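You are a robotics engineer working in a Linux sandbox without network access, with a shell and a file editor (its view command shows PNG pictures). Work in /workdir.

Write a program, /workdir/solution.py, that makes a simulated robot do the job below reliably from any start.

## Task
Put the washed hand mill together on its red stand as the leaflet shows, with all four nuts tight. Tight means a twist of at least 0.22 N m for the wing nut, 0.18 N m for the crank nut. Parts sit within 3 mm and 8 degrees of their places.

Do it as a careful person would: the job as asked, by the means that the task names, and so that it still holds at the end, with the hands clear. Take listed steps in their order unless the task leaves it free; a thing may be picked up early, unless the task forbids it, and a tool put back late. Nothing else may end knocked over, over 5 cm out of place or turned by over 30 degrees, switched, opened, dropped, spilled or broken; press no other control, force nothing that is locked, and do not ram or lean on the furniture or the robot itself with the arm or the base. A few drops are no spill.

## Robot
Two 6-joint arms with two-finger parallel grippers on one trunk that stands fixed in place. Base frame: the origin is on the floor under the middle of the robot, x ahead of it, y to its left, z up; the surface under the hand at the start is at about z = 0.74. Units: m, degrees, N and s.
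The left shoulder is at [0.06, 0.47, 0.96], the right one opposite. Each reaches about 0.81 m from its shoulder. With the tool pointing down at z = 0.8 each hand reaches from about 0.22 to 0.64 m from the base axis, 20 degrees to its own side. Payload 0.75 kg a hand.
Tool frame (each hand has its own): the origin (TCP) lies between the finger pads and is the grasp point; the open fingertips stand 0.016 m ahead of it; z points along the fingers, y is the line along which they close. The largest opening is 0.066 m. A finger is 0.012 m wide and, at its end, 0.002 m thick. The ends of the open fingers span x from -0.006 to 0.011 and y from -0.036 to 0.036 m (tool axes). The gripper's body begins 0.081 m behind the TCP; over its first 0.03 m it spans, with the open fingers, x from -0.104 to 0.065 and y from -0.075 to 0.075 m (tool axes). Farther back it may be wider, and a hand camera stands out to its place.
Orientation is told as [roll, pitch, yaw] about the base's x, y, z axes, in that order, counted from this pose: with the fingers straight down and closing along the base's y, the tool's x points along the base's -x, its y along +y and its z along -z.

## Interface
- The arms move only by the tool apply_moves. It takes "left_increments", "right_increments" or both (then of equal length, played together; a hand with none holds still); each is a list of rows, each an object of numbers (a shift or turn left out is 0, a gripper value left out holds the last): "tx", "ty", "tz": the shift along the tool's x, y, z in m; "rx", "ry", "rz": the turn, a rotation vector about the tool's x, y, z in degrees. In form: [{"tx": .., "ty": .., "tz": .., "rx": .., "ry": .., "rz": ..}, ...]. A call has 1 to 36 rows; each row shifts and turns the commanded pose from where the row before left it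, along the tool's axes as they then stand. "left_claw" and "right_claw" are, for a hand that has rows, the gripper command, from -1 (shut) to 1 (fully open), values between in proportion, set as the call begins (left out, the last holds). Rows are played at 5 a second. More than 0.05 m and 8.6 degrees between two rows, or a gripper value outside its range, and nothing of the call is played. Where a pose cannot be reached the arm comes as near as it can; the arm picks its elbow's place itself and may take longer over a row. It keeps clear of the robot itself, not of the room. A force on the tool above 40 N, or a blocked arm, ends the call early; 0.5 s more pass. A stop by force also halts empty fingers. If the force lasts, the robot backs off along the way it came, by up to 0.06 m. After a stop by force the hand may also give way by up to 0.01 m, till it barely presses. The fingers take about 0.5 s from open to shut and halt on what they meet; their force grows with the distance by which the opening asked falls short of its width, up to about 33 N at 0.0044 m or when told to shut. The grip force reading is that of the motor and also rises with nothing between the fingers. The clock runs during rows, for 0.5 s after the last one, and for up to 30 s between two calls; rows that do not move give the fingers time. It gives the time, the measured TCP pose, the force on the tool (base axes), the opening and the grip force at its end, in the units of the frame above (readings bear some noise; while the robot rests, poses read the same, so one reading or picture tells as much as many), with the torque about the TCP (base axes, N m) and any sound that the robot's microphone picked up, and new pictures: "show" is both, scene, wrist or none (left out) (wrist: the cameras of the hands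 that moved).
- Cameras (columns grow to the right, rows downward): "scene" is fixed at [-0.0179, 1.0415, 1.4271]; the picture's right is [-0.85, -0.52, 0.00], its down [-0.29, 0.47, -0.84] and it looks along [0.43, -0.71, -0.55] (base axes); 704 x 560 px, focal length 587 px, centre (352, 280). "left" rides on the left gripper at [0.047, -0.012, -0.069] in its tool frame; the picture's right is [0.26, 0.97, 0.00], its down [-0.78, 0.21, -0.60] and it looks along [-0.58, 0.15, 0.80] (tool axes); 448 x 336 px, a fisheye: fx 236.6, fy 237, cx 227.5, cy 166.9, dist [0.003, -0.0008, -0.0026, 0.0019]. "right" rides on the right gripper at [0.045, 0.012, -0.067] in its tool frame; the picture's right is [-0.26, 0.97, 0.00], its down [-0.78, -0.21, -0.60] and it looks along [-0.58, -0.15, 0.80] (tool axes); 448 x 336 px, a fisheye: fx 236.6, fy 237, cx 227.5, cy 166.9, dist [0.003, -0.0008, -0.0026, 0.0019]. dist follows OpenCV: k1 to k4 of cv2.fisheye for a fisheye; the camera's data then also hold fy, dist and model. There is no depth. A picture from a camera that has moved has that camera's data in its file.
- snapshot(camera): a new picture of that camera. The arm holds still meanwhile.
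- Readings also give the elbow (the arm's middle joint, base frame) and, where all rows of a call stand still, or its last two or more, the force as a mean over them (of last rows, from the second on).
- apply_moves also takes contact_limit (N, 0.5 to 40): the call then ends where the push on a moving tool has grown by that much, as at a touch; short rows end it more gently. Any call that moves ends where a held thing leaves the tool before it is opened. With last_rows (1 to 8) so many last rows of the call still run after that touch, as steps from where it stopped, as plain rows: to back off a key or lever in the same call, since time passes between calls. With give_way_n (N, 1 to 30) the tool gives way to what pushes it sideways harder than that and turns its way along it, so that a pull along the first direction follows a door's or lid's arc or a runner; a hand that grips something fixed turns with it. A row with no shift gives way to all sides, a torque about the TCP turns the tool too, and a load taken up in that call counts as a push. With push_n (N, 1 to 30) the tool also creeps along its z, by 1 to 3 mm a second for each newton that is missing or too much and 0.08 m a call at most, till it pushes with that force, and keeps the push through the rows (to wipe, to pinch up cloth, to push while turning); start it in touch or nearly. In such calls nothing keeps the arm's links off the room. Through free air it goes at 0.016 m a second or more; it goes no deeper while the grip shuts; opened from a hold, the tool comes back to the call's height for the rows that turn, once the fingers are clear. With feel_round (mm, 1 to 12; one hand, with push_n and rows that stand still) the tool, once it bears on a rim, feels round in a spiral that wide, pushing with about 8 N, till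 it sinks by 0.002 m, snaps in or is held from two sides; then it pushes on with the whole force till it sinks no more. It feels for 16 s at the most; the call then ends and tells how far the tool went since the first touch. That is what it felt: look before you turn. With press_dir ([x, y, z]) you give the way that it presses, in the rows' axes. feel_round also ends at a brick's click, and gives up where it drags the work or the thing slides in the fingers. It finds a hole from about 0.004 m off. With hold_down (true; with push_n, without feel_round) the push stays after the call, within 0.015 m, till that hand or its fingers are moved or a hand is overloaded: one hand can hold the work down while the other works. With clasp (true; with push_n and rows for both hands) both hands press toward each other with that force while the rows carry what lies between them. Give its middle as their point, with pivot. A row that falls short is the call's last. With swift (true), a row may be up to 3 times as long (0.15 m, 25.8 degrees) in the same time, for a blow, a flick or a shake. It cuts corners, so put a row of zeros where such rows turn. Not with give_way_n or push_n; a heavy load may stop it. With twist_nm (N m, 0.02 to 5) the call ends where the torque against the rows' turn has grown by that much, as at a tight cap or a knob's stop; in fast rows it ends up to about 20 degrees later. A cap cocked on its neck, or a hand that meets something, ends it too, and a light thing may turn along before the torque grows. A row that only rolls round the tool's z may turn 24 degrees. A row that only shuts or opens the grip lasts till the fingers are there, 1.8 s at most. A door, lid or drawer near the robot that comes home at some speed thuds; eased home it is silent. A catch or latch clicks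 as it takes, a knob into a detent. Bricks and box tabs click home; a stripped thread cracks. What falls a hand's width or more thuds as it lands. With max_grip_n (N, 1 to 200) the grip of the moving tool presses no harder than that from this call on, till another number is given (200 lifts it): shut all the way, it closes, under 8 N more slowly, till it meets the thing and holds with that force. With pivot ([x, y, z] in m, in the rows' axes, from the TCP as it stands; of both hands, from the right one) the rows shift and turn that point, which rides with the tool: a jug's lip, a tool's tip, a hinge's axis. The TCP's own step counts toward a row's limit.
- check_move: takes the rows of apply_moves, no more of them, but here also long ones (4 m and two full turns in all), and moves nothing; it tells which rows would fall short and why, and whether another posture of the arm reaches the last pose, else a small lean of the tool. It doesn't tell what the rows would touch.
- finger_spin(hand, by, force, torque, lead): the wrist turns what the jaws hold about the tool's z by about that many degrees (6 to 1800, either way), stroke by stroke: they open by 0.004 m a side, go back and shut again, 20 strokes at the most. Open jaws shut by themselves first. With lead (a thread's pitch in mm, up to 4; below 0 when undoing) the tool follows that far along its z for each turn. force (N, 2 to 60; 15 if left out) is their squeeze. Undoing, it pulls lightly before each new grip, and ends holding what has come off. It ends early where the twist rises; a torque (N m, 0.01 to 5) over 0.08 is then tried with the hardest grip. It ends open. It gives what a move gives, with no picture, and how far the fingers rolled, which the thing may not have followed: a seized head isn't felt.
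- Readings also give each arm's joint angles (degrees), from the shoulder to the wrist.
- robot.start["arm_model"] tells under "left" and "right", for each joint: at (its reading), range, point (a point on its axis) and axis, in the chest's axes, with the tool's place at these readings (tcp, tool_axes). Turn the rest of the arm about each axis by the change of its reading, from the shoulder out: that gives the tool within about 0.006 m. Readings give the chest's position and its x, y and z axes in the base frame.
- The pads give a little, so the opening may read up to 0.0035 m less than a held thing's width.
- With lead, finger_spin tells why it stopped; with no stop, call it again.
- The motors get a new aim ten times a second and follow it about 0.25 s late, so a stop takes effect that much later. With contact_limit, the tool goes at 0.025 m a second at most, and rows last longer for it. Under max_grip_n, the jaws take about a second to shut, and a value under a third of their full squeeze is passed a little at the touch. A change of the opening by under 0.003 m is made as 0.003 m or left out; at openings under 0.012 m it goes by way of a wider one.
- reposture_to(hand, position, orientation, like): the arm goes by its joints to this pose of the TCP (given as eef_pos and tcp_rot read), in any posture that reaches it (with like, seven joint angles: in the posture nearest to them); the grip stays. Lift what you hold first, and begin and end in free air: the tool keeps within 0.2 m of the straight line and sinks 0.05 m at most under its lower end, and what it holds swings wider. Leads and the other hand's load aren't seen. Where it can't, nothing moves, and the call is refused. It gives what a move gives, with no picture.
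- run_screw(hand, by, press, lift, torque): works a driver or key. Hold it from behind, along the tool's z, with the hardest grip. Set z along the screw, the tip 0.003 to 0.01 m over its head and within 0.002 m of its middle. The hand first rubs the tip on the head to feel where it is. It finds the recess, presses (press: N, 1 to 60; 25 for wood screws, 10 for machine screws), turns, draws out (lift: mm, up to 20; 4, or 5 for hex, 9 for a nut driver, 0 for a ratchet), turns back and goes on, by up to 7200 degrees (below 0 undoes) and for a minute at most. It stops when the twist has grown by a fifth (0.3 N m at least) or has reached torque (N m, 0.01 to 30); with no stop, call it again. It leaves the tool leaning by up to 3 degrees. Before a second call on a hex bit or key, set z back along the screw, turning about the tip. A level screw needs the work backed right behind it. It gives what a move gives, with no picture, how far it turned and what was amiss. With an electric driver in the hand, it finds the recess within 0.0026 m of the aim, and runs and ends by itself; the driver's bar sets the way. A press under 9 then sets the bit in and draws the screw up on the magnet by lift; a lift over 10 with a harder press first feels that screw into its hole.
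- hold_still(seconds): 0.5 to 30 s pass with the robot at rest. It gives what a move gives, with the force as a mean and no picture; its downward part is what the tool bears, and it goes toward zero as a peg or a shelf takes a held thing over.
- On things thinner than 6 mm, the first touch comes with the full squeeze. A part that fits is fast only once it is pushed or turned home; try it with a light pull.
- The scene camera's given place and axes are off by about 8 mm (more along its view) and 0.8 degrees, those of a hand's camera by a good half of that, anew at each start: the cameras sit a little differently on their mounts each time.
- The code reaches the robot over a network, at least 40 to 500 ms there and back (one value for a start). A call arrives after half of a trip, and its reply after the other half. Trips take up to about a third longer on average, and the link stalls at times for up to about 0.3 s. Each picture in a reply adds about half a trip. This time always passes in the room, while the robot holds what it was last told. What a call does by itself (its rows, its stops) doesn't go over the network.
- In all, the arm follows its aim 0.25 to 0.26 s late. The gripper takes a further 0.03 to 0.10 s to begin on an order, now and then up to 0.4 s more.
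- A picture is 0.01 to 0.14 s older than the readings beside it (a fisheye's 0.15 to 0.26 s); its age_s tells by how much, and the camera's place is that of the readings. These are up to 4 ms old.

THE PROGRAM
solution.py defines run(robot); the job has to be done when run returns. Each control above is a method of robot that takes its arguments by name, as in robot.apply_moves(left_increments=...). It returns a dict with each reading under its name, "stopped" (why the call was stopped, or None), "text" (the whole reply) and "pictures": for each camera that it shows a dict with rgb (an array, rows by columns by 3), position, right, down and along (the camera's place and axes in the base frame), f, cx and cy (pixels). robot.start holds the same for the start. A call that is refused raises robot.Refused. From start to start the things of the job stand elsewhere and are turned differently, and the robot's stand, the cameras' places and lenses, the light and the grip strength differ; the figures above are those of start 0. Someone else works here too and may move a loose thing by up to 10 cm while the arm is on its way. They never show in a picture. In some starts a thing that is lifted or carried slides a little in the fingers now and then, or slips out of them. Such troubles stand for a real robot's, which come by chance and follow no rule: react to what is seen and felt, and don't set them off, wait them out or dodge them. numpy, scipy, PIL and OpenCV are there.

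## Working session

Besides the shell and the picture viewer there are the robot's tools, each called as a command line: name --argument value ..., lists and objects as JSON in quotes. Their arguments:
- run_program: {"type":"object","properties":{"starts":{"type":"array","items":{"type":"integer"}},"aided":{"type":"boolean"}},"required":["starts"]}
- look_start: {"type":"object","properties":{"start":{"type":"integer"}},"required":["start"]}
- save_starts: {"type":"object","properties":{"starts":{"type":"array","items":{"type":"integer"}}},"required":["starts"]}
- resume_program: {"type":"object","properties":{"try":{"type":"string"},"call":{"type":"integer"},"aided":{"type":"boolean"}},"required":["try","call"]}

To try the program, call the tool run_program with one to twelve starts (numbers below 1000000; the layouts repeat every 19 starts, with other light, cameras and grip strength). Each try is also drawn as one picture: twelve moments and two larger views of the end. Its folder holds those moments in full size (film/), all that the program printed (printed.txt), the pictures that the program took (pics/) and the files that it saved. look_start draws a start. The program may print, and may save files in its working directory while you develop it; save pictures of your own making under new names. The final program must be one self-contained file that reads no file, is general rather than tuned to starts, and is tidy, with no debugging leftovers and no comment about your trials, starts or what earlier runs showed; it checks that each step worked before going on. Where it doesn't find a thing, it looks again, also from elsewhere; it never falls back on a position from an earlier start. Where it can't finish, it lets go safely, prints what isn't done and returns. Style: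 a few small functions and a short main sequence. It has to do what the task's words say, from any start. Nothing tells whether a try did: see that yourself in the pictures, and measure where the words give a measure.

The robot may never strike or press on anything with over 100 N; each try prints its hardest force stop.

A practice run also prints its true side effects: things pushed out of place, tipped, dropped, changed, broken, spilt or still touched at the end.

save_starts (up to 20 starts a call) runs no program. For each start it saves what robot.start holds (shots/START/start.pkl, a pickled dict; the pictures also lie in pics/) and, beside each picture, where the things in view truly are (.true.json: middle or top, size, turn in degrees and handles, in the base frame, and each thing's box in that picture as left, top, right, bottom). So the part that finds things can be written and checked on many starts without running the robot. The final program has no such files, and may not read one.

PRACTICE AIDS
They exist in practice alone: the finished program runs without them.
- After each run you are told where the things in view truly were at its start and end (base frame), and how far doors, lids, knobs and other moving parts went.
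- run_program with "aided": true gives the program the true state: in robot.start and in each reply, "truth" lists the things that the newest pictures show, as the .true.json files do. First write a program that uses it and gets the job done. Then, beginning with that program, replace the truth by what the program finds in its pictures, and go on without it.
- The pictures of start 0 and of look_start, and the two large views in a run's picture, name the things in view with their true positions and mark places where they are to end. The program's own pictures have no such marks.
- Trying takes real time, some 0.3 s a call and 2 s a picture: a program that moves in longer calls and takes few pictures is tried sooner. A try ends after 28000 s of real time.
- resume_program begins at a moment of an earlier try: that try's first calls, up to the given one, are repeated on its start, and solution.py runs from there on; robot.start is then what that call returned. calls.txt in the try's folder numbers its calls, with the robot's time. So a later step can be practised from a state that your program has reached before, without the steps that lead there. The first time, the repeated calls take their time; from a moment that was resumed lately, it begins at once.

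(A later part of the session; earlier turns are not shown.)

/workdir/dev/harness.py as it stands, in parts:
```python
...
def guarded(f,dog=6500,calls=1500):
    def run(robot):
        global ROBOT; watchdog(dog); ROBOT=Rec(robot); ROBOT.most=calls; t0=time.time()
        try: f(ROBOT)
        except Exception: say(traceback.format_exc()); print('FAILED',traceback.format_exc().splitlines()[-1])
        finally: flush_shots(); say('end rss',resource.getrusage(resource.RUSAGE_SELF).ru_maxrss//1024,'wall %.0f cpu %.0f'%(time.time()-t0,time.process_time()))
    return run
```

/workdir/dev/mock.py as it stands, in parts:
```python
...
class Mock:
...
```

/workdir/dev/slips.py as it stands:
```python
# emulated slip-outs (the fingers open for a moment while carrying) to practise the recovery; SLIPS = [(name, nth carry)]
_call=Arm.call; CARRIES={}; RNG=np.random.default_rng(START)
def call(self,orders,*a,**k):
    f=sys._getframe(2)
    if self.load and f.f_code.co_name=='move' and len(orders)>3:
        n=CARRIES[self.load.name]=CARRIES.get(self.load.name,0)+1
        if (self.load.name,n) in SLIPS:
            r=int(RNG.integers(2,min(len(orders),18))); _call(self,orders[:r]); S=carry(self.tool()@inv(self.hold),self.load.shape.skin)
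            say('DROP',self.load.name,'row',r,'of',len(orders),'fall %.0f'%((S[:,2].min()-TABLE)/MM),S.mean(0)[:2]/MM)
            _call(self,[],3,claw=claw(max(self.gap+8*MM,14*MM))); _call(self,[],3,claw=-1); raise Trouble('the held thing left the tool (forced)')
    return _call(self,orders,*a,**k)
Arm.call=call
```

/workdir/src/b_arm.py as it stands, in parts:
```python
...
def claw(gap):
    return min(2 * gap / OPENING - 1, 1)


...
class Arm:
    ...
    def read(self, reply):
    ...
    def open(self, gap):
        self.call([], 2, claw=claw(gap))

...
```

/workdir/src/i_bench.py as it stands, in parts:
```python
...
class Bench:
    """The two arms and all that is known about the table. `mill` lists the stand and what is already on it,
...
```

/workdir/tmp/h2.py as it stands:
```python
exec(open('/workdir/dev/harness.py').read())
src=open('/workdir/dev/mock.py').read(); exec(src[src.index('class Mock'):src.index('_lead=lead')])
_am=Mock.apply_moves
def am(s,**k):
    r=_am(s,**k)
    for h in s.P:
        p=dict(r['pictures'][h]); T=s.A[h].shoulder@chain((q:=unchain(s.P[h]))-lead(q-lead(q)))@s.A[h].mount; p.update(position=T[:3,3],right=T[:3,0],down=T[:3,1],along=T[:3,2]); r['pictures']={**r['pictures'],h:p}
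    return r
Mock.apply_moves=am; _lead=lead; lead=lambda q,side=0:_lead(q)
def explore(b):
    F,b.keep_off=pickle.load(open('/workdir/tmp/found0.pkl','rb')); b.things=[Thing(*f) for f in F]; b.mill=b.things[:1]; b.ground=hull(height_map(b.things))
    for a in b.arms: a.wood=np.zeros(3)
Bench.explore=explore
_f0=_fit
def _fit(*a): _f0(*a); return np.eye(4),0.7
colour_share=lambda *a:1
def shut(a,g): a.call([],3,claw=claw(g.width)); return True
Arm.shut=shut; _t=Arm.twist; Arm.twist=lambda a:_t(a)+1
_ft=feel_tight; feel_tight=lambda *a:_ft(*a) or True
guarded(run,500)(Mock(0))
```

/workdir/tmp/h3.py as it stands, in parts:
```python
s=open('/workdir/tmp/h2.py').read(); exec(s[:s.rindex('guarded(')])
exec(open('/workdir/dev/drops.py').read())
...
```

```bash
cd /workdir && sed -i "s/b.ground=hull(height_map(b.things))$/b.ground=hull(height_map(b.things)); b.table=b.ground/" tmp/h2.py && python3 - <<'EOF'
s=open('/workdir/tmp/h2.py').read()
s=s.replace("guarded(run,500)(Mock(0))","""SLIPS=[('bush',1)]; exec(open('/workdir/dev/slips.py').read())
def shut(a,g):
    lost=a.load and a.gap<0.001
    a.call([],3,claw=-1 if lost else claw(g.width)); return not lost
Arm.shut=shut
_m=Bench.measure; cnt=[0]
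def measure(b,t):
    cnt[0]+=1; return _m(b,t) and cnt[0]!=2
Bench.measure=measure
guarded(run,240)(Mock(0))""")
open('/workdir/tmp/h4.py','w').write(s)
EOF
cd tmp/t_start0 && rm -rf * && OMP_NUM_THREADS=1 timeout 300 python3 ../h4.py | tail -n 5; grep -v "^\[[0-9]*\]    " say.txt | grep -v peck | head -40 | cut -c1-150; tail -n 4 say.txt | cut -c1-200; rm -f log.pkl*; df -h /workdir | tail -1
```

```text
Starting over, as the held thing left the tool (forced).
The mill is put together and its four nuts are tight.
[2] == install bush 
[4] ready bush (313,-73,17 l0) L0.4 g0 t8/8 slide 4
[15] DROP bush row 15 of 32 fall 22 [356.8 129.5]
[17] !! put_on Trouble the held thing left the tool (forced)
[17] PRINT Starting over, as the held thing left the tool (forced).
[17] recover [None, 'bush']
[22] search bush [0.4 0.1 0.8]
[30] found bush (443,121,18 l0)
[32] ready bush (443,121,18 l0) L0.3 g0 t0/0 slide 4
[51] seated 0.0 bush [0.0 0.0] sup 0.70 
[51] == install shaft 
[53] ready shaft (589,80,79 l0) L1.4 g0 t24/24 slide 0
[72] seated 0.0 shaft [0.0 0.0] sup 0.70 
[72] == install sweeper 
[75] ready sweeper (414,-147,13 l0) L5.0 g0 t48/48 slide 0
[99] seated 0.0 sweeper [0.0 0.0] sup 0.70 
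[99] == install round plate 
[101] ready round plate (386,378,3 l0) L1.3 g0 t24/24 slide 0
[125] seated 0.0 round plate [0.0 0.0] sup 0.70 
[125] == install auger 
[127] ready auger (396,80,20 l0) L0.4 g0 t16/16 slide 0
[150] seated 0.0 auger [0.0 0.0] sup 0.70 
[150] == install guard 
[152] ready guard (401,545,20 l0) L1.9 g0 t16/16 slide 16
[167] seated 0.0 guard [0.0 0.0] sup 0.70 
[167] == install spacer 0
[170] ferry spacer (381,-241,13 l0) R1.5 g0 t0/0 -> (340,-50,13 l0)
[187] ready spacer (340,-50,13 l0) L0.4 g0 t8/8 slide 0
[208] seated 0.0 spacer [0.0 0.0] sup 0.70 
[208] == install spacer 120
[211] ready spacer (393,-81,13 l0) L1.0 g0 t24/24 slide 0
[231] seated 0.0 spacer [0.0 0.0] sup 0.70 
[231] == install spacer 240
[233] ready spacer (506,409,12 l0) L0.0 g0 t0/0 slide 0
[252] seated 0.0 spacer [0.0 0.0] sup 0.70 
[252] == install eared plate 
[254] ready eared plate (585,508,4 l0) L1.0 g0 t24/24 slide 0
[275] seated 0.0 eared plate [0.0 0.0] sup 0.70 
[275] == install buffer 0
[277] ready buffer (373,11,5 l0) L0.2 g0 t0/0 slide 0
[685] PRINT The mill is put together and its four nuts are tight.
[685] recover [None, None]
[687]    glide withdraw [0.0 0.0 18.0] miss [-0.0 0.0 0.0] 0.0deg F [1.9 -0.3 0.4]
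[689] end rss 238 wall 170 cpu 170
/dev/vda        252G  8.0G   74G  10% /
```

run_program --starts '[152,153,154,155,158,160,161,162,163,164,169,170]' --aided true

```text
start 152: the program ran to its end; ended at 1966 s after 767 calls; force stops 0; side effects: none; picture: runs/024_start152/film.png
truly, at the start (base frame, m): flanged bush middle [0.313, -0.075, 0.754], turned -81.0 degrees; mill shaft middle [0.59, 0.077, 0.825], turned -90.0 degrees; meal sweeper middle [0.415, -0.16, 0.751], turned 9.0 degrees; round grinding plate middle [0.388, 0.375, 0.749], turned 65.0 degrees; feed auger middle [0.398, 0.078, 0.76], turned -66.0 degrees; guard ring middle [0.409, 0.538, 0.76], turned 42.0 degrees; three-eared grinding plate middle [0.588, 0.525, 0.749], turned 0.0 degrees; brass spacer middle [0.509, 0.406, 0.753], turned -47.0 degrees; rubber buffer middle [0.574, -0.127, 0.744], turned -158.0 degrees; brass spacer middle [0.393, -0.083, 0.753], turned -90.0 degrees; rubber buffer middle [0.53, -0.007, 0.744], turned -175.0 degrees; brass spacer middle [0.38, -0.243, 0.753], turned -43.0 degrees; rubber buffer middle [0.374, 0.008, 0.744], turned 26.0 degrees; mill hopper middle [0.645, 0.721, 0.775], turned -168.0 degrees; mill crank middle [0.681, -0.118, 0.77], turned -20.0 degrees; wing nut middle [0.525, 0.084, 0.749], turned -155.0 degrees
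truly, at the end (base frame, m): mill shaft middle [0.499, 0.26, 0.855], turned -92.0 degrees; round grinding plate middle [0.499, 0.259, 0.825], turned 148.0 degrees; feed auger middle [0.499, 0.259, 0.854], turned -33.0 degrees; guard ring middle [0.502, 0.26, 0.804], turned -93.0 degrees; three-eared grinding plate middle [0.52, 0.26, 0.835], turned -91.0 degrees; brass spacer middle [0.459, 0.189, 0.813], turned -155.0 degrees; rubber buffer middle [0.458, 0.331, 0.837], turned -105.0 degrees; brass spacer middle [0.458, 0.331, 0.813], turned -110.0 degrees; rubber buffer middle [0.458, 0.189, 0.837], turned -131.0 degrees; brass spacer middle [0.583, 0.26, 0.813], turned 16.0 degrees; rubber buffer middle [0.581, 0.26, 0.837], turned 29.0 degrees; mill hopper middle [0.645, 0.721, 0.775], turned -168.0 degrees; mill crank middle [0.681, -0.118, 0.77], turned -20.0 degrees; wing nut middle [0.582, 0.26, 0.853], turned -39.0 degrees; wing nut middle [0.592, 0.372, 0.749], turned -110.0 degrees; wing nut middle [0.459, 0.331, 0.853], turned -52.0 degrees
Starting over, as the held thing left the tool (forced).
Starting over, as the left arm was stopped (stopped in row 2 (left hand): the held thing left the tool; the commanded pose is now the measured one).
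Starting over, as the left arm was stopped (stopped in row 2 (left hand): the held thing left the tool; the commanded pose is now the measured one).
Starting over, as the left arm was stopped (stopped in row 2 (left hand): the held thing left the tool; the commanded pose is now the measured one).
Starting over, as the left arm was stopped (stopped in row 2 (left hand): the held thing left the tool; the commanded pose is now the measured one).
Starting over, as the left arm was stopped (stopped in row 2 (left hand): the held thing left the tool; the commanded pose is now the measured one).
Starting over, as the left arm was stopped (stopped in row 2 (left hand): the held thing left the tool; the commanded pose is now the measured one).
Starting over, as the left arm was stopped (stopped in row 2 (left hand): the held thing left the tool; the commanded pose is now the measured one).
Starting over, as the left arm was stopped (stopped in row 2 (left hand): the held thing left the tool; the commanded pose is now the measured one).
Starting over, as the left arm was stopped (stopped in row 2 (left hand): the held thing left the tool; the commanded pose is now the measured one).
Starting over, as the left arm was stopped (stopped in row 2 (left hand): the held thing left the tool; the commanded pose is now the measured one).
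Stopped, as the wing nut could not be put in its place. Not in place: wing nut, wing nut, hopper, crank, crank nut

start 153: the program ran to its end; ended at 1976 s after 772 calls; force stops 0; side effects: none; picture: runs/024_start153/film.png
truly, at the start (base frame, m): flanged bush middle [0.317, -0.114, 0.754], turned -69.0 degrees; mill shaft middle [0.54, 0.077, 0.825], turned -90.0 degrees; meal sweeper middle [0.637, 0.029, 0.751], turned 164.0 degrees; round grinding plate middle [0.308, 0.472, 0.749], turned -88.0 degrees; feed auger middle [0.492, -0.072, 0.76], turned -117.0 degrees; guard ring middle [0.324, 0.622, 0.76], turned 90.0 degrees; three-eared grinding plate middle [0.508, 0.518, 0.749], turned -50.0 degrees; brass spacer middle [0.296, 0.387, 0.753], turned 159.0 degrees; rubber buffer middle [0.283, 0.069, 0.744], turned 55.0 degrees; brass spacer middle [0.307, 0.205, 0.753], turned 47.0 degrees; rubber buffer middle [0.327, -0.212, 0.744], turned 140.0 degrees; brass spacer middle [0.399, 0.027, 0.753], turned 112.0 degrees; rubber buffer middle [0.4, 0.081, 0.744], turned -104.0 degrees; mill hopper middle [0.522, 0.746, 0.775], turned -103.0 degrees; mill crank middle [0.493, -0.241, 0.77], turned -13.0 degrees; wing nut middle [0.461, 0.112, 0.749], turned 53.0 degrees
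truly, at the end (base frame, m): mill shaft middle [0.45, 0.26, 0.855], turned -89.0 degrees; round grinding plate middle [0.45, 0.26, 0.825], turned 31.0 degrees; feed auger middle [0.449, 0.26, 0.854], turned -148.0 degrees; guard ring middle [0.452, 0.26, 0.804], turned -91.0 degrees; three-eared grinding plate middle [0.441, 0.278, 0.835], turned 30.0 degrees; brass spacer middle [0.409, 0.189, 0.813], turned 78.0 degrees; rubber buffer middle [0.408, 0.19, 0.837], turned 50.0 degrees; brass spacer middle [0.532, 0.26, 0.813], turned 98.0 degrees; rubber buffer middle [0.533, 0.26, 0.837], turned 51.0 degrees; brass spacer middle [0.409, 0.331, 0.813], turned 78.0 degrees; rubber buffer middle [0.409, 0.332, 0.837], turned -87.0 degrees; mill hopper middle [0.522, 0.746, 0.775], turned -103.0 degrees; mill crank middle [0.493, -0.241, 0.77], turned -13.0 degrees; wing nut middle [0.461, 0.112, 0.749], turned 53.0 degrees; wing nut middle [0.568, 0.301, 0.749], turned 74.0 degrees; wing nut middle [0.532, 0.26, 0.853], turned -57.0 degrees
Starting over, as the held thing left the tool (forced).
Starting over, as the held thing left the tool (forced).
Starting over, as the left arm was stopped (stopped in row 2 (left hand): the held thing left the tool; the commanded pose is now the measured one).
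Starting over, as the left arm was stopped (stopped in row 2 (left hand): the held thing left the tool; the commanded pose is now the measured one).
Starting over, as the left arm was stopped (stopped in row 2 (left hand): the held thing left the tool; the commanded pose is now the measured one).
Starting over, as the left arm was stopped (stopped in row 2 (left hand): the held thing left the tool; the commanded pose is now the measured one).
Starting over, as the left arm was stopped (stopped in row 2 (left hand): the held thing left the tool; the commanded pose is now the measured one).
Starting over, as the left arm was stopped (stopped in row 2 (left hand): the held thing left the tool; the commanded pose is now the measured one).
Starting over, as the left arm was stopped (stopped in row 2 (left hand): the held thing left the tool; the commanded pose is now the measured one).
Starting over, as the left arm was stopped (stopped in row 2 (left hand): the held thing left the tool; the commanded pose is now the measured one).
Stopped, as the wing nut could not be put in its place. Not in place: wing nut, wing nut, wing nut, hopper, crank, crank nut

start 154: the program ran to its end; ended at 1736 s after 677 calls; force stops 0; side effects: none; picture: runs/024_start154/film.png
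truly, at the start (base frame, m): flanged bush middle [0.346, -0.089, 0.754], turned 55.0 degrees; mill shaft middle [0.54, 0.077, 0.825], turned -90.0 degrees; meal sweeper middle [0.595, -0.077, 0.751], turned 152.0 degrees; round grinding plate middle [0.336, 0.472, 0.749], turned -139.0 degrees; feed auger middle [0.282, -0.048, 0.76], turned -80.0 degrees; guard ring middle [0.36, 0.63, 0.76], turned -6.0 degrees; three-eared grinding plate middle [0.578, 0.496, 0.749], turned 171.0 degrees; brass spacer middle [0.29, 0.011, 0.753], turned -120.0 degrees; rubber buffer middle [0.625, 0.222, 0.744], turned -128.0 degrees; brass spacer middle [0.285, 0.319, 0.753], turned -120.0 degrees; rubber buffer middle [0.358, -0.197, 0.744], turned -157.0 degrees; brass spacer middle [0.462, 0.055, 0.753], turned -4.0 degrees; rubber buffer middle [0.369, -0.001, 0.744], turned 95.0 degrees; mill hopper middle [0.582, 0.748, 0.775], turned -79.0 degrees; mill crank middle [0.489, -0.247, 0.77], turned 150.0 degrees; wing nut middle [0.48, 0.116, 0.749], turned -32.0 degrees
truly, at the end (base frame, m): round grinding plate middle [0.45, 0.26, 0.825], turned -97.0 degrees; feed auger middle [0.45, 0.26, 0.854], turned -35.0 degrees; guard ring middle [0.452, 0.26, 0.804], turned -93.0 degrees; three-eared grinding plate middle [0.44, 0.243, 0.835], turned 150.0 degrees; brass spacer middle [0.409, 0.189, 0.813], turned -174.0 degrees; rubber buffer middle [0.408, 0.189, 0.837], turned -90.0 degrees; brass spacer middle [0.532, 0.259, 0.813], turned -78.0 degrees; rubber buffer middle [0.409, 0.331, 0.837], turned -105.0 degrees; brass spacer middle [0.408, 0.331, 0.813], turned 17.0 degrees; rubber buffer middle [0.532, 0.26, 0.837], turned 117.0 degrees; mill hopper middle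 [0.582, 0.748, 0.775], turned -79.0 degrees; mill crank middle [0.489, -0.247, 0.77], turned 150.0 degrees; wing nut middle [0.48, 0.116, 0.749], turned -32.0 degrees; wing nut middle [0.597, 0.307, 0.749], turned 171.0 degrees; wing nut middle [0.532, 0.26, 0.853], turned 126.0 degrees; crank nut middle [0.446, -0.027, 0.749], turned 99.0 degrees
Starting over, as the held thing left the tool (forced).
Starting over, as the held thing left the tool (forced).
Starting over, as the left arm was stopped (stopped in row 2 (left hand): the held thing left the tool; the commanded pose is now the measured one).
Starting over, as the left arm was stopped (stopped in row 2 (left hand): the held thing left the tool; the commanded pose is now the measured one).
Starting over, as the left arm was stopped (stopped in row 2 (left hand): the held thing left the tool; the commanded pose is now the measured one).
Starting over, as the left arm was stopped (stopped in row 2 (left hand): the held thing left the tool; the commanded pose is now the measured one).
Starting over, as the left arm was stopped (stopped in row 2 (left hand): the held thing left the tool; the commanded pose is now the measured one).
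Starting over, as the left arm was stopped (stopped in row 2 (left hand): the held thing left the tool; the commanded pose is now the measured one).
Starting over, as the left arm was stopped (stopped in row 2 (left hand): the held thing left the tool; the commanded pose is now the measured one).
Stopped, as the wing nut could not be put in its place. Not in place: wing nut, wing nut, wing nut, hopper, crank, crank nut

start 155: the program ran to its end; ended at 1628 s after 467 calls; force stops 0; side effects: none; picture: runs/024_start155/film.png
truly, at the start (base frame, m): flanged bush middle [0.286, -0.011, 0.754], turned 162.0 degrees; mill shaft middle [0.54, 0.177, 0.825], turned -90.0 degrees; meal sweeper middle [0.597, 0.252, 0.751], turned -175.0 degrees; round grinding plate middle [0.348, 0.624, 0.749], turned 66.0 degrees; feed auger middle [0.6, 0.375, 0.76], turned 155.0 degrees; guard ring middle [0.387, 0.816, 0.76], turned 146.0 degrees; three-eared grinding plate middle [0.539, 0.627, 0.749], turned -16.0 degrees; brass spacer middle [0.288, 0.164, 0.753], turned 20.0 degrees; rubber buffer middle [0.49, 0.028, 0.744], turned -73.0 degrees; brass spacer middle [0.354, -0.029, 0.753], turned 120.0 degrees; rubber buffer middle [0.306, 0.029, 0.744], turned -72.0 degrees; brass spacer middle [0.471, 0.21, 0.753], turned -161.0 degrees; rubber buffer middle [0.609, -0.072, 0.744], turned -106.0 degrees; mill hopper middle [0.549, 0.823, 0.775], turned -178.0 degrees; mill crank middle [0.511, -0.1, 0.77], turned -163.0 degrees; wing nut middle [0.291, 0.428, 0.749], turned 115.0 degrees
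truly, at the end (base frame, m): mill shaft middle [0.45, 0.36, 0.855], turned -90.0 degrees; meal sweeper middle [0.456, 0.369, 0.804], turned 148.0 degrees; round grinding plate middle [0.451, 0.359, 0.825], turned 90.0 degrees; feed auger middle [0.45, 0.36, 0.854], turned 87.0 degrees; guard ring middle [0.453, 0.361, 0.804], turned -89.0 degrees; three-eared grinding plate middle [0.539, 0.627, 0.749], turned -16.0 degrees; brass spacer middle [0.532, 0.359, 0.813], turned 75.0 degrees; rubber buffer middle [0.49, 0.028, 0.744], turned -73.0 degrees; brass spacer middle [0.409, 0.431, 0.813], turned -164.0 degrees; rubber buffer middle [0.306, 0.029, 0.744], turned -72.0 degrees; brass spacer middle [0.687, 0.107, 0.749], turned -60.0 degrees; rubber buffer middle [0.609, -0.072, 0.744], turned -106.0 degrees; mill hopper middle [0.549, 0.823, 0.775], turned -178.0 degrees; mill crank middle [0.511, -0.1, 0.77], turned -163.0 degrees; wing nut middle [0.291, 0.428, 0.749], turned 115.0 degrees; wing nut middle [0.378, 0.269, 0.749], turned 162.0 degrees
Starting over, as the left arm was stopped (stopped in row 10 (left hand): the held thing left the tool; the commanded pose is now the measured one).
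Starting over, as the held thing left the tool (forced).
Starting over, as the left arm was stopped (stopped in row 9 (left hand): the held thing left the tool; the commanded pose is now the measured one).
Stopped, as the spacer is nowhere to be seen. Not in place: spacer, eared plate, buffer, buffer, buffer, wing nut, wing nut, wing nut, hopper, crank, crank nut

start 158: the program ran to its end; ended at 984 s after 347 calls; force stops 0; side effects: none; picture: runs/024_start158/film.png
truly, at the start (base frame, m): flanged bush middle [0.416, -0.079, 0.754], turned -40.0 degrees; mill shaft middle [0.59, 0.027, 0.825], turned -90.0 degrees; meal sweeper middle [0.448, 0.039, 0.751], turned 16.0 degrees; round grinding plate middle [0.378, 0.374, 0.749], turned -133.0 degrees; feed auger middle [0.308, 0.209, 0.76], turned -29.0 degrees; guard ring middle [0.391, 0.564, 0.76], turned 106.0 degrees; three-eared grinding plate middle [0.56, 0.445, 0.749], turned -90.0 degrees; brass spacer middle [0.639, 0.054, 0.753], turned 27.0 degrees; rubber buffer middle [0.353, -0.121, 0.744], turned -120.0 degrees; brass spacer middle [0.674, 0.108, 0.753], turned 27.0 degrees; rubber buffer middle [0.437, -0.141, 0.744], turned 29.0 degrees; brass spacer middle [0.531, -0.008, 0.753], turned 55.0 degrees; rubber buffer middle [0.622, -0.103, 0.744], turned 3.0 degrees; mill hopper middle [0.596, 0.612, 0.775], turned 165.0 degrees; mill crank middle [0.552, -0.187, 0.77], turned 156.0 degrees; wing nut middle [0.596, 0.123, 0.749], turned 127.0 degrees
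truly, at the end (base frame, m): round grinding plate middle [0.501, 0.209, 0.825], turned -30.0 degrees; guard ring middle [0.502, 0.21, 0.804], turned -87.0 degrees; three-eared grinding plate middle [0.56, 0.445, 0.749], turned -90.0 degrees; brass spacer middle [0.637, 0.347, 0.753], turned 122.0 degrees; rubber buffer middle [0.353, -0.121, 0.744], turned -120.0 degrees; brass spacer middle [0.652, 0.16, 0.749], turned 44.0 degrees; rubber buffer middle [0.437, -0.141, 0.744], turned 29.0 degrees; brass spacer middle [0.531, -0.008, 0.753], turned 55.0 degrees; rubber buffer middle [0.622, -0.103, 0.744], turned 3.0 degrees; mill hopper middle [0.596, 0.612, 0.775], turned 165.0 degrees; mill crank middle [0.552, -0.187, 0.77], turned 156.0 degrees; wing nut middle [0.336, 0.107, 0.749], turned 150.0 degrees; wing nut middle [0.687, 0.281, 0.749], turned 16.0 degrees; wing nut middle [0.546, 0.313, 0.749], turned 22.0 degrees; crank nut middle [0.563, -0.103, 0.749], turned 166.0 degrees
Starting over, as the held thing left the tool (forced).
Starting over, as the left arm was stopped (stopped in row 15 (left hand): the held thing left the tool; the commanded pose is now the measured one).
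Starting over, as the spacer cannot be taken as it lies.
Starting over, as the left hand has come down on something.
Starting over, as the spacer cannot be taken as it lies.
Starting over, as the spacer cannot be taken as it lies.
Starting over, as the spacer cannot be taken as it lies.
Starting over, as the spacer cannot be taken as it lies.
Starting over, as the spacer cannot be taken as it lies.
Starting over, as the spacer cannot be taken as it lies.
Stopped, as the spacer could not be put in its place. Not in place: spacer, spacer, spacer, eared plate, buffer, buffer, buffer, wing nut, wing nut, wing nut, hopper, crank, crank nut

start 160: the program ran to its end; ended at 1853 s after 672 calls; force stops 0; side effects: none; picture: runs/024_start160/film.png
truly, at the start (base frame, m): flanged bush middle [0.614, -0.217, 0.754], turned 89.0 degrees; mill shaft middle [0.54, -0.023, 0.825], turned -90.0 degrees; meal sweeper middle [0.625, 0.122, 0.751], turned -127.0 degrees; round grinding plate middle [0.354, 0.386, 0.749], turned 68.0 degrees; feed auger middle [0.399, -0.074, 0.76], turned -96.0 degrees; guard ring middle [0.417, 0.622, 0.76], turned 171.0 degrees; three-eared grinding plate middle [0.562, 0.371, 0.749], turned -74.0 degrees; brass spacer middle [0.297, 0.187, 0.753], turned -42.0 degrees; rubber buffer middle [0.326, -0.136, 0.744], turned 147.0 degrees; brass spacer middle [0.289, -0.036, 0.753], turned -71.0 degrees; rubber buffer middle [0.505, -0.295, 0.744], turned 137.0 degrees; brass spacer middle [0.292, 0.005, 0.753], turned -86.0 degrees; rubber buffer middle [0.274, 0.073, 0.744], turned -39.0 degrees; mill hopper middle [0.588, 0.57, 0.775], turned 16.0 degrees; mill crank middle [0.642, -0.034, 0.77], turned 114.0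 degrees; wing nut middle [0.277, 0.125, 0.749], turned 176.0 degrees
truly, at the end (base frame, m): mill shaft middle [0.451, 0.16, 0.855], turned -91.0 degrees; round grinding plate middle [0.451, 0.16, 0.825], turned 86.0 degrees; feed auger middle [0.451, 0.159, 0.854], turned -37.0 degrees; guard ring middle [0.452, 0.16, 0.804], turned -89.0 degrees; three-eared grinding plate middle [0.471, 0.16, 0.835], turned -90.0 degrees; brass spacer middle [0.532, 0.16, 0.813], turned 47.0 degrees; rubber buffer middle [0.531, 0.16, 0.837], turned 124.0 degrees; brass spacer middle [0.409, 0.231, 0.813], turned -33.0 degrees; rubber buffer middle [0.409, 0.089, 0.837], turned 133.0 degrees; brass spacer middle [0.41, 0.089, 0.813], turned -140.0 degrees; rubber buffer middle [0.409, 0.231, 0.837], turned 1.0 degrees; mill hopper middle [0.588, 0.57, 0.775], turned 16.0 degrees; mill crank middle [0.642, -0.034, 0.77], turned 114.0 degrees; wing nut middle [0.277, 0.125, 0.749], turned 176.0 degrees; wing nut middle [0.559, 0.22, 0.749], turned 124.0 degrees; wing nut middle [0.532, 0.16, 0.853], turned 130.0 degrees
Starting over, as the held thing left the tool (forced).
Starting over, as the held thing left the tool (forced).
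Starting over, as the right arm was stopped (stopped in row 8 (right hand): the held thing left the tool; the commanded pose is now the measured one).
Starting over, as the left arm was stopped (stopped in row 2 (left hand): the held thing left the tool; the commanded pose is now the measured one).
Starting over, as the left arm was stopped (stopped in row 2 (left hand): the held thing left the tool; the commanded pose is now the measured one).
Starting over, as the left arm was stopped (stopped in row 2 (left hand): the held thing left the tool; the commanded pose is now the measured one).
Starting over, as the left arm was stopped (stopped in row 2 (left hand): the held thing left the tool; the commanded pose is now the measured one).
Starting over, as the left arm was stopped (stopped in row 2 (left hand): the held thing left the tool; the commanded pose is now the measured one).
Starting over, as the left arm was stopped (stopped in row 2 (left hand): the held thing left the tool; the commanded pose is now the measured one).
Starting over, as the left arm was stopped (stopped in row 2 (left hand): the held thing left the tool; the commanded pose is now the measured one).
Stopped, as the wing nut could not be put in its place. Not in place: wing nut, wing nut, wing nut, hopper, crank, crank nut

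start 161: the program ran to its end; ended at 3680 s after 1093 calls; force stops 0; side effects: none; picture: runs/024_start161/film.png
truly, at the start (base frame, m): flanged bush middle [0.329, -0.406, 0.754], turned -171.0 degrees; mill shaft middle [0.54, -0.223, 0.825], turned -90.0 degrees; meal sweeper middle [0.587, -0.078, 0.751], turned -122.0 degrees; round grinding plate middle [0.304, 0.036, 0.749], turned 61.0 degrees; feed auger middle [0.402, -0.299, 0.76], turned 30.0 degrees; guard ring middle [0.37, 0.436, 0.76], turned -156.0 degrees; three-eared grinding plate middle [0.562, 0.219, 0.749], turned -160.0 degrees; brass spacer middle [0.478, -0.28, 0.753], turned 28.0 degrees; rubber buffer middle [0.389, -0.225, 0.744], turned 89.0 degrees; brass spacer middle [0.379, -0.378, 0.753], turned 37.0 degrees; rubber buffer middle [0.272, -0.405, 0.744], turned 158.0 degrees; brass spacer middle [0.349, -0.55, 0.753], turned 11.0 degrees; rubber buffer middle [0.636, -0.232, 0.744], turned 158.0 degrees; mill hopper middle [0.551, 0.447, 0.775], turned -127.0 degrees; mill crank middle [0.477, -0.415, 0.77], turned 154.0 degrees; wing nut middle [0.412, 0.07, 0.749], turned 74.0 degrees
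truly, at the end (base frame, m): mill shaft middle [0.45, -0.041, 0.855], turned -99.0 degrees; round grinding plate middle [0.449, -0.041, 0.825], turned -38.0 degrees; feed auger middle [0.45, -0.041, 0.854], turned 22.0 degrees; guard ring middle [0.453, -0.039, 0.804], turned -87.0 degrees; three-eared grinding plate middle [0.439, -0.057, 0.835], turned 150.0 degrees; brass spacer middle [0.409, -0.111, 0.813], turned 29.0 degrees; rubber buffer middle [0.409, 0.031, 0.837], turned -109.0 degrees; brass spacer middle [0.532, -0.04, 0.813], turned -37.0 degrees; rubber buffer middle [0.532, -0.04, 0.837], turned 14.0 degrees; brass spacer middle [0.409, 0.031, 0.813], turned -28.0 degrees; rubber buffer middle [0.409, -0.11, 0.837], turned -179.0 degrees; mill hopper middle [0.45, -0.04, 0.868], turned -137.0 degrees; mill crank middle [0.442, -0.087, 0.938], turned -99.0 degrees; wing nut middle [0.409, -0.111, 0.853], turned -140.0 degrees; wing nut middle [0.409, 0.031, 0.853], turned 84.0 degrees; wing nut middle [0.532, -0.04, 0.853], turned 41.0 degrees
Starting over, as the left arm was stopped (stopped in row 2 (left hand): the held thing left the tool; the commanded pose is now the measured one).
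Starting over, as the left arm was stopped (stopped in row 2 (left hand): the held thing left the tool; the commanded pose is now the measured one).
Starting over, as the left arm was stopped (stopped in row 2 (left hand): the held thing left the tool; the commanded pose is now the measured one).
Starting over, as the left arm was stopped (stopped in row 14 (left hand): the held thing left the tool; the commanded pose is now the measured one).
Starting over, as the left arm was stopped (stopped in row 10 (left hand): the held thing left the tool; the commanded pose is now the measured one).
Stopped, as the crank is nowhere to be seen. Not in place: crank, crank nut

start 162: the program ran to its end; ended at 2251 s after 901 calls; force stops 0; side effects: none; picture: runs/024_start162/film.png
truly, at the start (base frame, m): flanged bush middle [0.322, -0.166, 0.754], turned -43.0 degrees; mill shaft middle [0.54, 0.077, 0.825], turned -90.0 degrees; meal sweeper middle [0.583, 0.184, 0.751], turned -172.0 degrees; round grinding plate middle [0.344, 0.395, 0.749], turned 156.0 degrees; feed auger middle [0.547, -0.178, 0.76], turned -26.0 degrees; guard ring middle [0.335, 0.603, 0.76], turned 169.0 degrees; three-eared grinding plate middle [0.552, 0.467, 0.749], turned -150.0 degrees; brass spacer middle [0.327, -0.228, 0.753], turned 64.0 degrees; rubber buffer middle [0.368, -0.057, 0.744], turned -44.0 degrees; brass spacer middle [0.494, -0.217, 0.753], turned -169.0 degrees; rubber buffer middle [0.437, -0.104, 0.744], turned -107.0 degrees; brass spacer middle [0.292, 0.161, 0.753], turned -17.0 degrees; rubber buffer middle [0.492, -0.108, 0.744], turned -5.0 degrees; mill hopper middle [0.592, 0.712, 0.775], turned -77.0 degrees; mill crank middle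 [0.567, -0.02, 0.772], turned 15.0 degrees; wing nut middle [0.364, 0.048, 0.749], turned 77.0 degrees
truly, at the end (base frame, m): mill shaft middle [0.451, 0.26, 0.855], turned -92.0 degrees; round grinding plate middle [0.451, 0.259, 0.825], turned -93.0 degrees; feed auger middle [0.451, 0.259, 0.854], turned 29.0 degrees; guard ring middle [0.451, 0.26, 0.804], turned -89.0 degrees; three-eared grinding plate middle [0.44, 0.243, 0.835], turned 150.0 degrees; brass spacer middle [0.409, 0.189, 0.813], turned -162.0 degrees; rubber buffer middle [0.532, 0.261, 0.837], turned -33.0 degrees; brass spacer middle [0.409, 0.332, 0.813], turned -173.0 degrees; rubber buffer middle [0.409, 0.331, 0.837], turned -33.0 degrees; brass spacer middle [0.532, 0.26, 0.813], turned 33.0 degrees; rubber buffer middle [0.408, 0.188, 0.837], turned 60.0 degrees; mill hopper middle [0.592, 0.712, 0.775], turned -77.0 degrees; mill crank middle [0.567, -0.02, 0.772], turned 15.0 degrees; wing nut middle [0.532, 0.26, 0.853], turned 119.0 degrees; wing nut middle [0.452, 0.109, 0.749], turned -134.0 degrees; wing nut middle [0.409, 0.331, 0.853], turned -36.0 degrees
Starting over, as the held thing left the tool (forced).
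Starting over, as the guard is not where it was.
Starting over, as the held thing left the tool (forced).
Starting over, as the left arm was stopped (stopped in row 2 (left hand): the held thing left the tool; the commanded pose is now the measured one).
Starting over, as the left arm was stopped (stopped in row 2 (left hand): the held thing left the tool; the commanded pose is now the measured one).
Starting over, as the left arm was stopped (stopped in row 2 (left hand): the held thing left the tool; the commanded pose is now the measured one).
Starting over, as the left arm was stopped (stopped in row 2 (left hand): the held thing left the tool; the commanded pose is now the measured one).
Starting over, as the left arm was stopped (stopped in row 2 (left hand): the held thing left the tool; the commanded pose is now the measured one).
Starting over, as the left arm was stopped (stopped in row 2 (left hand): the held thing left the tool; the commanded pose is now the measured one).
Starting over, as the left arm was stopped (stopped in row 2 (left hand): the held thing left the tool; the commanded pose is now the measured one).
Starting over, as the left arm was stopped (stopped in row 2 (left hand): the held thing left the tool; the commanded pose is now the measured one).
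Starting over, as the left arm was stopped (stopped in row 2 (left hand): the held thing left the tool; the commanded pose is now the measured one).
Starting over, as the left arm was stopped (stopped in row 2 (left hand): the held thing left the tool; the commanded pose is now the measured one).
Starting over, as the left arm was stopped (stopped in row 2 (left hand): the held thing left the tool; the commanded pose is now the measured one).
Starting over, as the left arm was stopped (stopped in row 2 (left hand): the held thing left the tool; the commanded pose is now the measured one).
Starting over, as the left arm was stopped (stopped in row 2 (left hand): the held thing left the tool; the commanded pose is now the measured one).
Starting over, as the left arm was stopped (stopped in row 2 (left hand): the held thing left the tool; the commanded pose is now the measured one).
Stopped, as the wing nut could not be put in its place. Not in place: wing nut, wing nut, hopper, crank, crank nut

start 163: the program ran to its end; ended at 1749 s after 654 calls; force stops 0; side effects: none; picture: runs/024_start163/film.png
truly, at the start (base frame, m): flanged bush middle [0.602, -0.092, 0.754], turned 106.0 degrees; mill shaft middle [0.54, 0.077, 0.825], turned -90.0 degrees; meal sweeper middle [0.289, 0.254, 0.751], turned 7.0 degrees; round grinding plate middle [0.43, 0.416, 0.749], turned -81.0 degrees; feed auger middle [0.294, -0.062, 0.76], turned 151.0 degrees; guard ring middle [0.365, 0.603, 0.76], turned -74.0 degrees; three-eared grinding plate middle [0.585, 0.562, 0.749], turned 0.0 degrees; brass spacer middle [0.287, 0.08, 0.753], turned -127.0 degrees; rubber buffer middle [0.58, 0.148, 0.744], turned -32.0 degrees; brass spacer middle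 [0.648, 0.115, 0.753], turned 69.0 degrees; rubber buffer middle [0.331, 0.023, 0.744], turned 10.0 degrees; brass spacer middle [0.329, 0.155, 0.753], turned -13.0 degrees; rubber buffer middle [0.359, -0.062, 0.744], turned 150.0 degrees; mill hopper middle [0.52, 0.727, 0.775], turned 171.0 degrees; mill crank middle [0.494, -0.104, 0.77], turned 21.0 degrees; wing nut middle [0.277, 0.152, 0.749], turned -58.0 degrees
truly, at the end (base frame, m): mill shaft middle [0.45, 0.26, 0.855], turned -94.0 degrees; round grinding plate middle [0.45, 0.26, 0.825], turned 26.0 degrees; feed auger middle [0.451, 0.26, 0.854], turned -154.0 degrees; guard ring middle [0.453, 0.26, 0.804], turned -92.0 degrees; three-eared grinding plate middle [0.471, 0.261, 0.835], turned -90.0 degrees; brass spacer middle [0.409, 0.188, 0.813], turned -161.0 degrees; rubber buffer middle [0.409, 0.188, 0.837], turned -17.0 degrees; brass spacer middle [0.531, 0.26, 0.813], turned -32.0 degrees; rubber buffer middle [0.408, 0.331, 0.837], turned 57.0 degrees; brass spacer middle [0.409, 0.331, 0.813], turned 137.0 degrees; rubber buffer middle [0.533, 0.26, 0.837], turned 107.0 degrees; mill hopper middle [0.52, 0.727, 0.775], turned 171.0 degrees; mill crank middle [0.494, -0.104, 0.77], turned 21.0 degrees; wing nut middle [0.277, 0.152, 0.749], turned -58.0 degrees; wing nut middle [0.636, 0.308, 0.749], turned 102.0 degrees; wing nut middle [0.532, 0.26, 0.853], turned 124.0 degrees
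Starting over, as the held thing left the tool (forced).
Starting over, as the held thing left the tool (forced).
Starting over, as the left arm was stopped (stopped in row 2 (left hand): the held thing left the tool; the commanded pose is now the measured one).
Starting over, as the left arm was stopped (stopped in row 2 (left hand): the held thing left the tool; the commanded pose is now the measured one).
Starting over, as the left arm was stopped (stopped in row 2 (left hand): the held thing left the tool; the commanded pose is now the measured one).
Starting over, as the left arm was stopped (stopped in row 2 (left hand): the held thing left the tool; the commanded pose is now the measured one).
Starting over, as the left arm was stopped (stopped in row 2 (left hand): the held thing left the tool; the commanded pose is now the measured one).
Starting over, as the left arm was stopped (stopped in row 2 (left hand): the held thing left the tool; the commanded pose is now the measured one).
Starting over, as the left arm was stopped (stopped in row 2 (left hand): the held thing left the tool; the commanded pose is now the measured one).
Stopped, as the wing nut could not be put in its place. Not in place: wing nut, wing nut, wing nut, hopper, crank, crank nut

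start 164: the program ran to its end; ended at 2777 s after 992 calls; force stops 0; side effects: none; picture: runs/024_start164/film.png
truly, at the start (base frame, m): flanged bush middle [0.632, 0.278, 0.754], turned -53.0 degrees; mill shaft middle [0.54, 0.077, 0.825], turned -90.0 degrees; meal sweeper middle [0.501, -0.218, 0.751], turned 45.0 degrees; round grinding plate middle [0.405, 0.417, 0.749], turned -22.0 degrees; feed auger middle [0.576, 0.185, 0.76], turned 5.0 degrees; guard ring middle [0.33, 0.604, 0.76], turned 176.0 degrees; three-eared grinding plate middle [0.558, 0.531, 0.749], turned 90.0 degrees; brass spacer middle [0.417, -0.029, 0.753], turned -24.0 degrees; rubber buffer middle [0.348, 0.141, 0.744], turned 2.0 degrees; brass spacer middle [0.311, 0.304, 0.753], turned 104.0 degrees; rubber buffer middle [0.387, -0.261, 0.744], turned -133.0 degrees; brass spacer middle [0.268, -0.066, 0.753], turned -127.0 degrees; rubber buffer middle [0.316, -0.232, 0.744], turned -4.0 degrees; mill hopper middle [0.509, 0.779, 0.775], turned -142.0 degrees; mill crank middle [0.53, -0.107, 0.77], turned -9.0 degrees; wing nut middle [0.345, 0.08, 0.749], turned 50.0 degrees
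truly, at the end (base frame, m): mill shaft middle [0.45, 0.259, 0.855], turned -90.0 degrees; meal sweeper middle [0.456, 0.269, 0.804], turned 148.0 degrees; round grinding plate middle [0.451, 0.259, 0.825], turned -32.0 degrees; feed auger middle [0.451, 0.259, 0.854], turned 26.0 degrees; guard ring middle [0.452, 0.26, 0.804], turned -88.0 degrees; three-eared grinding plate middle [0.441, 0.278, 0.835], turned 30.0 degrees; brass spacer middle [0.409, 0.331, 0.813], turned -27.0 degrees; rubber buffer middle [0.531, 0.26, 0.837], turned 84.0 degrees; brass spacer middle [0.532, 0.259, 0.813], turned 134.0 degrees; rubber buffer middle [0.41, 0.331, 0.837], turned -87.0 degrees; brass spacer middle [0.409, 0.189, 0.813], turned 108.0 degrees; rubber buffer middle [0.409, 0.19, 0.837], turned 51.0 degrees; mill hopper middle [0.509, 0.779, 0.775], turned -142.0 degrees; mill crank middle [0.53, -0.107, 0.77], turned -9.0 degrees; wing nut middle [0.409, 0.331, 0.853], turned 153.0 degrees; wing nut middle [0.532, 0.26, 0.853], turned 119.0 degrees
Starting over, as the held thing left the tool (forced).
Starting over, as the buffer is not where it was.
Starting over, as the left arm was stopped (stopped in row 2 (left hand): the held thing left the tool; the commanded pose is now the measured one).
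Starting over, as the left arm was stopped (stopped in row 2 (left hand): the held thing left the tool; the commanded pose is now the measured one).
Starting over, as the left arm was stopped (stopped in row 2 (left hand): the held thing left the tool; the commanded pose is now the measured one).
Starting over, as the left arm was stopped (stopped in row 2 (left hand): the held thing left the tool; the commanded pose is now the measured one).
Starting over, as the left arm was stopped (stopped in row 2 (left hand): the held thing left the tool; the commanded pose is now the measured one).
Starting over, as the held thing left the tool (forced).
Starting over, as the left arm was stopped (stopped in row 2 (left hand): the held thing left the tool; the commanded pose is now the measured one).
Starting over, as the left arm was stopped (stopped in row 1 (left hand): the held thing left the tool; the commanded pose is now the measured one).
Starting over, as the left arm was stopped (stopped in row 2 (left hand): the held thing left the tool; the commanded pose is now the measured one).
Starting over, as the left arm was stopped (stopped in row 2 (left hand): the held thing left the tool; the commanded pose is now the measured one).
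Starting over, as the left arm was stopped (stopped in row 2 (left hand): the held thing left the tool; the commanded pose is now the measured one).
Starting over, as the left arm was stopped (stopped in row 2 (left hand): the held thing left the tool; the commanded pose is now the measured one).
Starting over, as the left arm was stopped (stopped in row 2 (left hand): the held thing left the tool; the commanded pose is now the measured one).
Stopped, as the wing nut could not be put in its place. Not in place: wing nut, hopper, crank, crank nut

start 169: the program ran to its end; ended at 3024 s after 1076 calls; force stops 0; side effects: none; picture: runs/024_start169/film.png
truly, at the start (base frame, m): flanged bush middle [0.298, -0.086, 0.754], turned -123.0 degrees; mill shaft middle [0.59, 0.027, 0.825], turned -90.0 degrees; meal sweeper middle [0.52, 0.013, 0.751], turned -92.0 degrees; round grinding plate middle [0.375, 0.405, 0.749], turned -107.0 degrees; feed auger middle [0.656, 0.169, 0.76], turned -48.0 degrees; guard ring middle [0.402, 0.614, 0.76], turned -125.0 degrees; three-eared grinding plate middle [0.601, 0.425, 0.749], turned -171.0 degrees; brass spacer middle [0.327, 0.122, 0.753], turned -60.0 degrees; rubber buffer middle [0.348, -0.184, 0.744], turned -54.0 degrees; brass spacer middle [0.411, 0.31, 0.753], turned 6.0 degrees; rubber buffer middle [0.385, -0.096, 0.744], turned 135.0 degrees; brass spacer middle [0.371, 0.144, 0.753], turned -179.0 degrees; rubber buffer middle [0.381, -0.028, 0.744], turned -133.0 degrees; mill hopper middle [0.608, 0.622, 0.775], turned -177.0 degrees; mill crank middle [0.701, -0.178, 0.77], turned 0.0 degrees; wing nut middle [0.637, 0.258, 0.749], turned -36.0 degrees
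truly, at the end (base frame, m): mill shaft middle [0.499, 0.21, 0.855], turned 150.0 degrees; meal sweeper middle [0.505, 0.219, 0.804], turned 150.0 degrees; round grinding plate middle [0.499, 0.209, 0.825], turned 152.0 degrees; feed auger middle [0.499, 0.209, 0.854], turned 90.0 degrees; guard ring middle [0.502, 0.21, 0.804], turned -93.0 degrees; three-eared grinding plate middle [0.491, 0.192, 0.835], turned 150.0 degrees; brass spacer middle [0.459, 0.281, 0.813], turned -35.0 degrees; rubber buffer middle [0.458, 0.139, 0.837], turned -53.0 degrees; brass spacer middle [0.459, 0.14, 0.813], turned 88.0 degrees; rubber buffer middle [0.459, 0.281, 0.837], turned -166.0 degrees; brass spacer middle [0.581, 0.21, 0.813], turned -150.0 degrees; rubber buffer middle [0.582, 0.21, 0.837], turned -116.0 degrees; mill hopper middle [0.501, 0.21, 0.868], turned 146.0 degrees; mill crank middle [0.499, 0.165, 0.942], turned -91.0 degrees; wing nut middle [0.459, 0.281, 0.853], turned 80.0 degrees; wing nut middle [0.582, 0.21, 0.853], turned -42.0 degrees
Starting over, as the left arm was stopped (stopped in row 2 (left hand): the held thing left the tool; the commanded pose is now the measured one).
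Starting over, as the left arm was stopped (stopped in row 2 (left hand): the held thing left the tool; the commanded pose is now the measured one).
Starting over, as the left arm was stopped (stopped in row 2 (left hand): the held thing left the tool; the commanded pose is now the measured one).
Starting over, as the left arm was stopped (stopped in row 2 (left hand): the held thing left the tool; the commanded pose is now the measured one).
Starting over, as the left arm was stopped (stopped in row 2 (left hand): the held thing left the tool; the commanded pose is now the measured one).
Starting over, as the left arm was stopped (stopped in row 2 (left hand): the held thing left the tool; the commanded pose is now the measured one).
Starting over, as the left arm was stopped (stopped in row 2 (left hand): the held thing left the tool; the commanded pose is now the measured one).
Starting over, as the left arm was stopped (stopped in row 2 (left hand): the held thing left the tool; the commanded pose is now the measured one).
The mill is put together and its four nuts are tight.

start 170: the program ran to its end; ended at 1660 s after 646 calls; force stops 0; side effects: none; picture: runs/024_start170/film.png
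truly, at the start (base frame, m): flanged bush middle [0.558, 0.168, 0.754], turned -118.0 degrees; mill shaft middle [0.54, 0.077, 0.825], turned -90.0 degrees; meal sweeper middle [0.416, 0.08, 0.751], turned 79.0 degrees; round grinding plate middle [0.295, 0.283, 0.749], turned -39.0 degrees; feed auger middle [0.461, -0.235, 0.76], turned 90.0 degrees; guard ring middle [0.397, 0.702, 0.76], turned 26.0 degrees; three-eared grinding plate middle [0.455, 0.471, 0.749], turned 19.0 degrees; brass spacer middle [0.352, -0.107, 0.753], turned -138.0 degrees; rubber buffer middle [0.636, 0.203, 0.744], turned -86.0 degrees; brass spacer middle [0.27, -0.081, 0.753], turned -117.0 degrees; rubber buffer middle [0.585, -0.182, 0.744], turned 100.0 degrees; brass spacer middle [0.366, -0.212, 0.753], turned 72.0 degrees; rubber buffer middle [0.452, -0.285, 0.744], turned -165.0 degrees; mill hopper middle [0.574, 0.755, 0.775], turned 169.0 degrees; mill crank middle [0.483, -0.114, 0.77], turned 61.0 degrees; wing nut middle [0.302, 0.475, 0.749], turned -42.0 degrees
truly, at the end (base frame, m): mill shaft middle [0.45, 0.259, 0.855], turned -90.0 degrees; meal sweeper middle [0.456, 0.269, 0.804], turned 151.0 degrees; round grinding plate middle [0.451, 0.259, 0.825], turned 29.0 degrees; feed auger middle [0.451, 0.259, 0.854], turned 150.0 degrees; guard ring middle [0.453, 0.26, 0.804], turned -90.0 degrees; three-eared grinding plate middle [0.44, 0.277, 0.835], turned 30.0 degrees; brass spacer middle [0.409, 0.188, 0.813], turned -78.0 degrees; rubber buffer middle [0.409, 0.19, 0.837], turned -86.0 degrees; brass spacer middle [0.409, 0.331, 0.813], turned -107.0 degrees; rubber buffer middle [0.409, 0.33, 0.837], turned 162.0 degrees; brass spacer middle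 [0.531, 0.26, 0.813], turned 170.0 degrees; rubber buffer middle [0.532, 0.26, 0.837], turned -91.0 degrees; mill hopper middle [0.574, 0.755, 0.775], turned 169.0 degrees; mill crank middle [0.483, -0.114, 0.77], turned 61.0 degrees; wing nut middle [0.302, 0.475, 0.749], turned -42.0 degrees; wing nut middle [0.626, 0.271, 0.749], turned 177.0 degrees
Starting over, as the right arm was stopped (stopped in row 32 (right hand): the held thing left the tool; the commanded pose is now the measured one).
Starting over, as the left arm was stopped (stopped in row 2 (left hand): the held thing left the tool; the commanded pose is now the measured one).
Starting over, as the left arm was stopped (stopped in row 2 (left hand): the held thing left the tool; the commanded pose is now the measured one).
Starting over, as the left arm was stopped (stopped in row 2 (left hand): the held thing left the tool; the commanded pose is now the measured one).
Starting over, as the left arm was stopped (stopped in row 2 (left hand): the held thing left the tool; the commanded pose is now the measured one).
Starting over, as the left arm was stopped (stopped in row 2 (left hand): the held thing left the tool; the commanded pose is now the measured one).
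Starting over, as the left arm was stopped (stopped in row 2 (left hand): the held thing left the tool; the commanded pose is now the measured one).
Stopped, as the wing nut could not be put in its place. Not in place: wing nut, wing nut, wing nut, hopper, crank, crank nut
```

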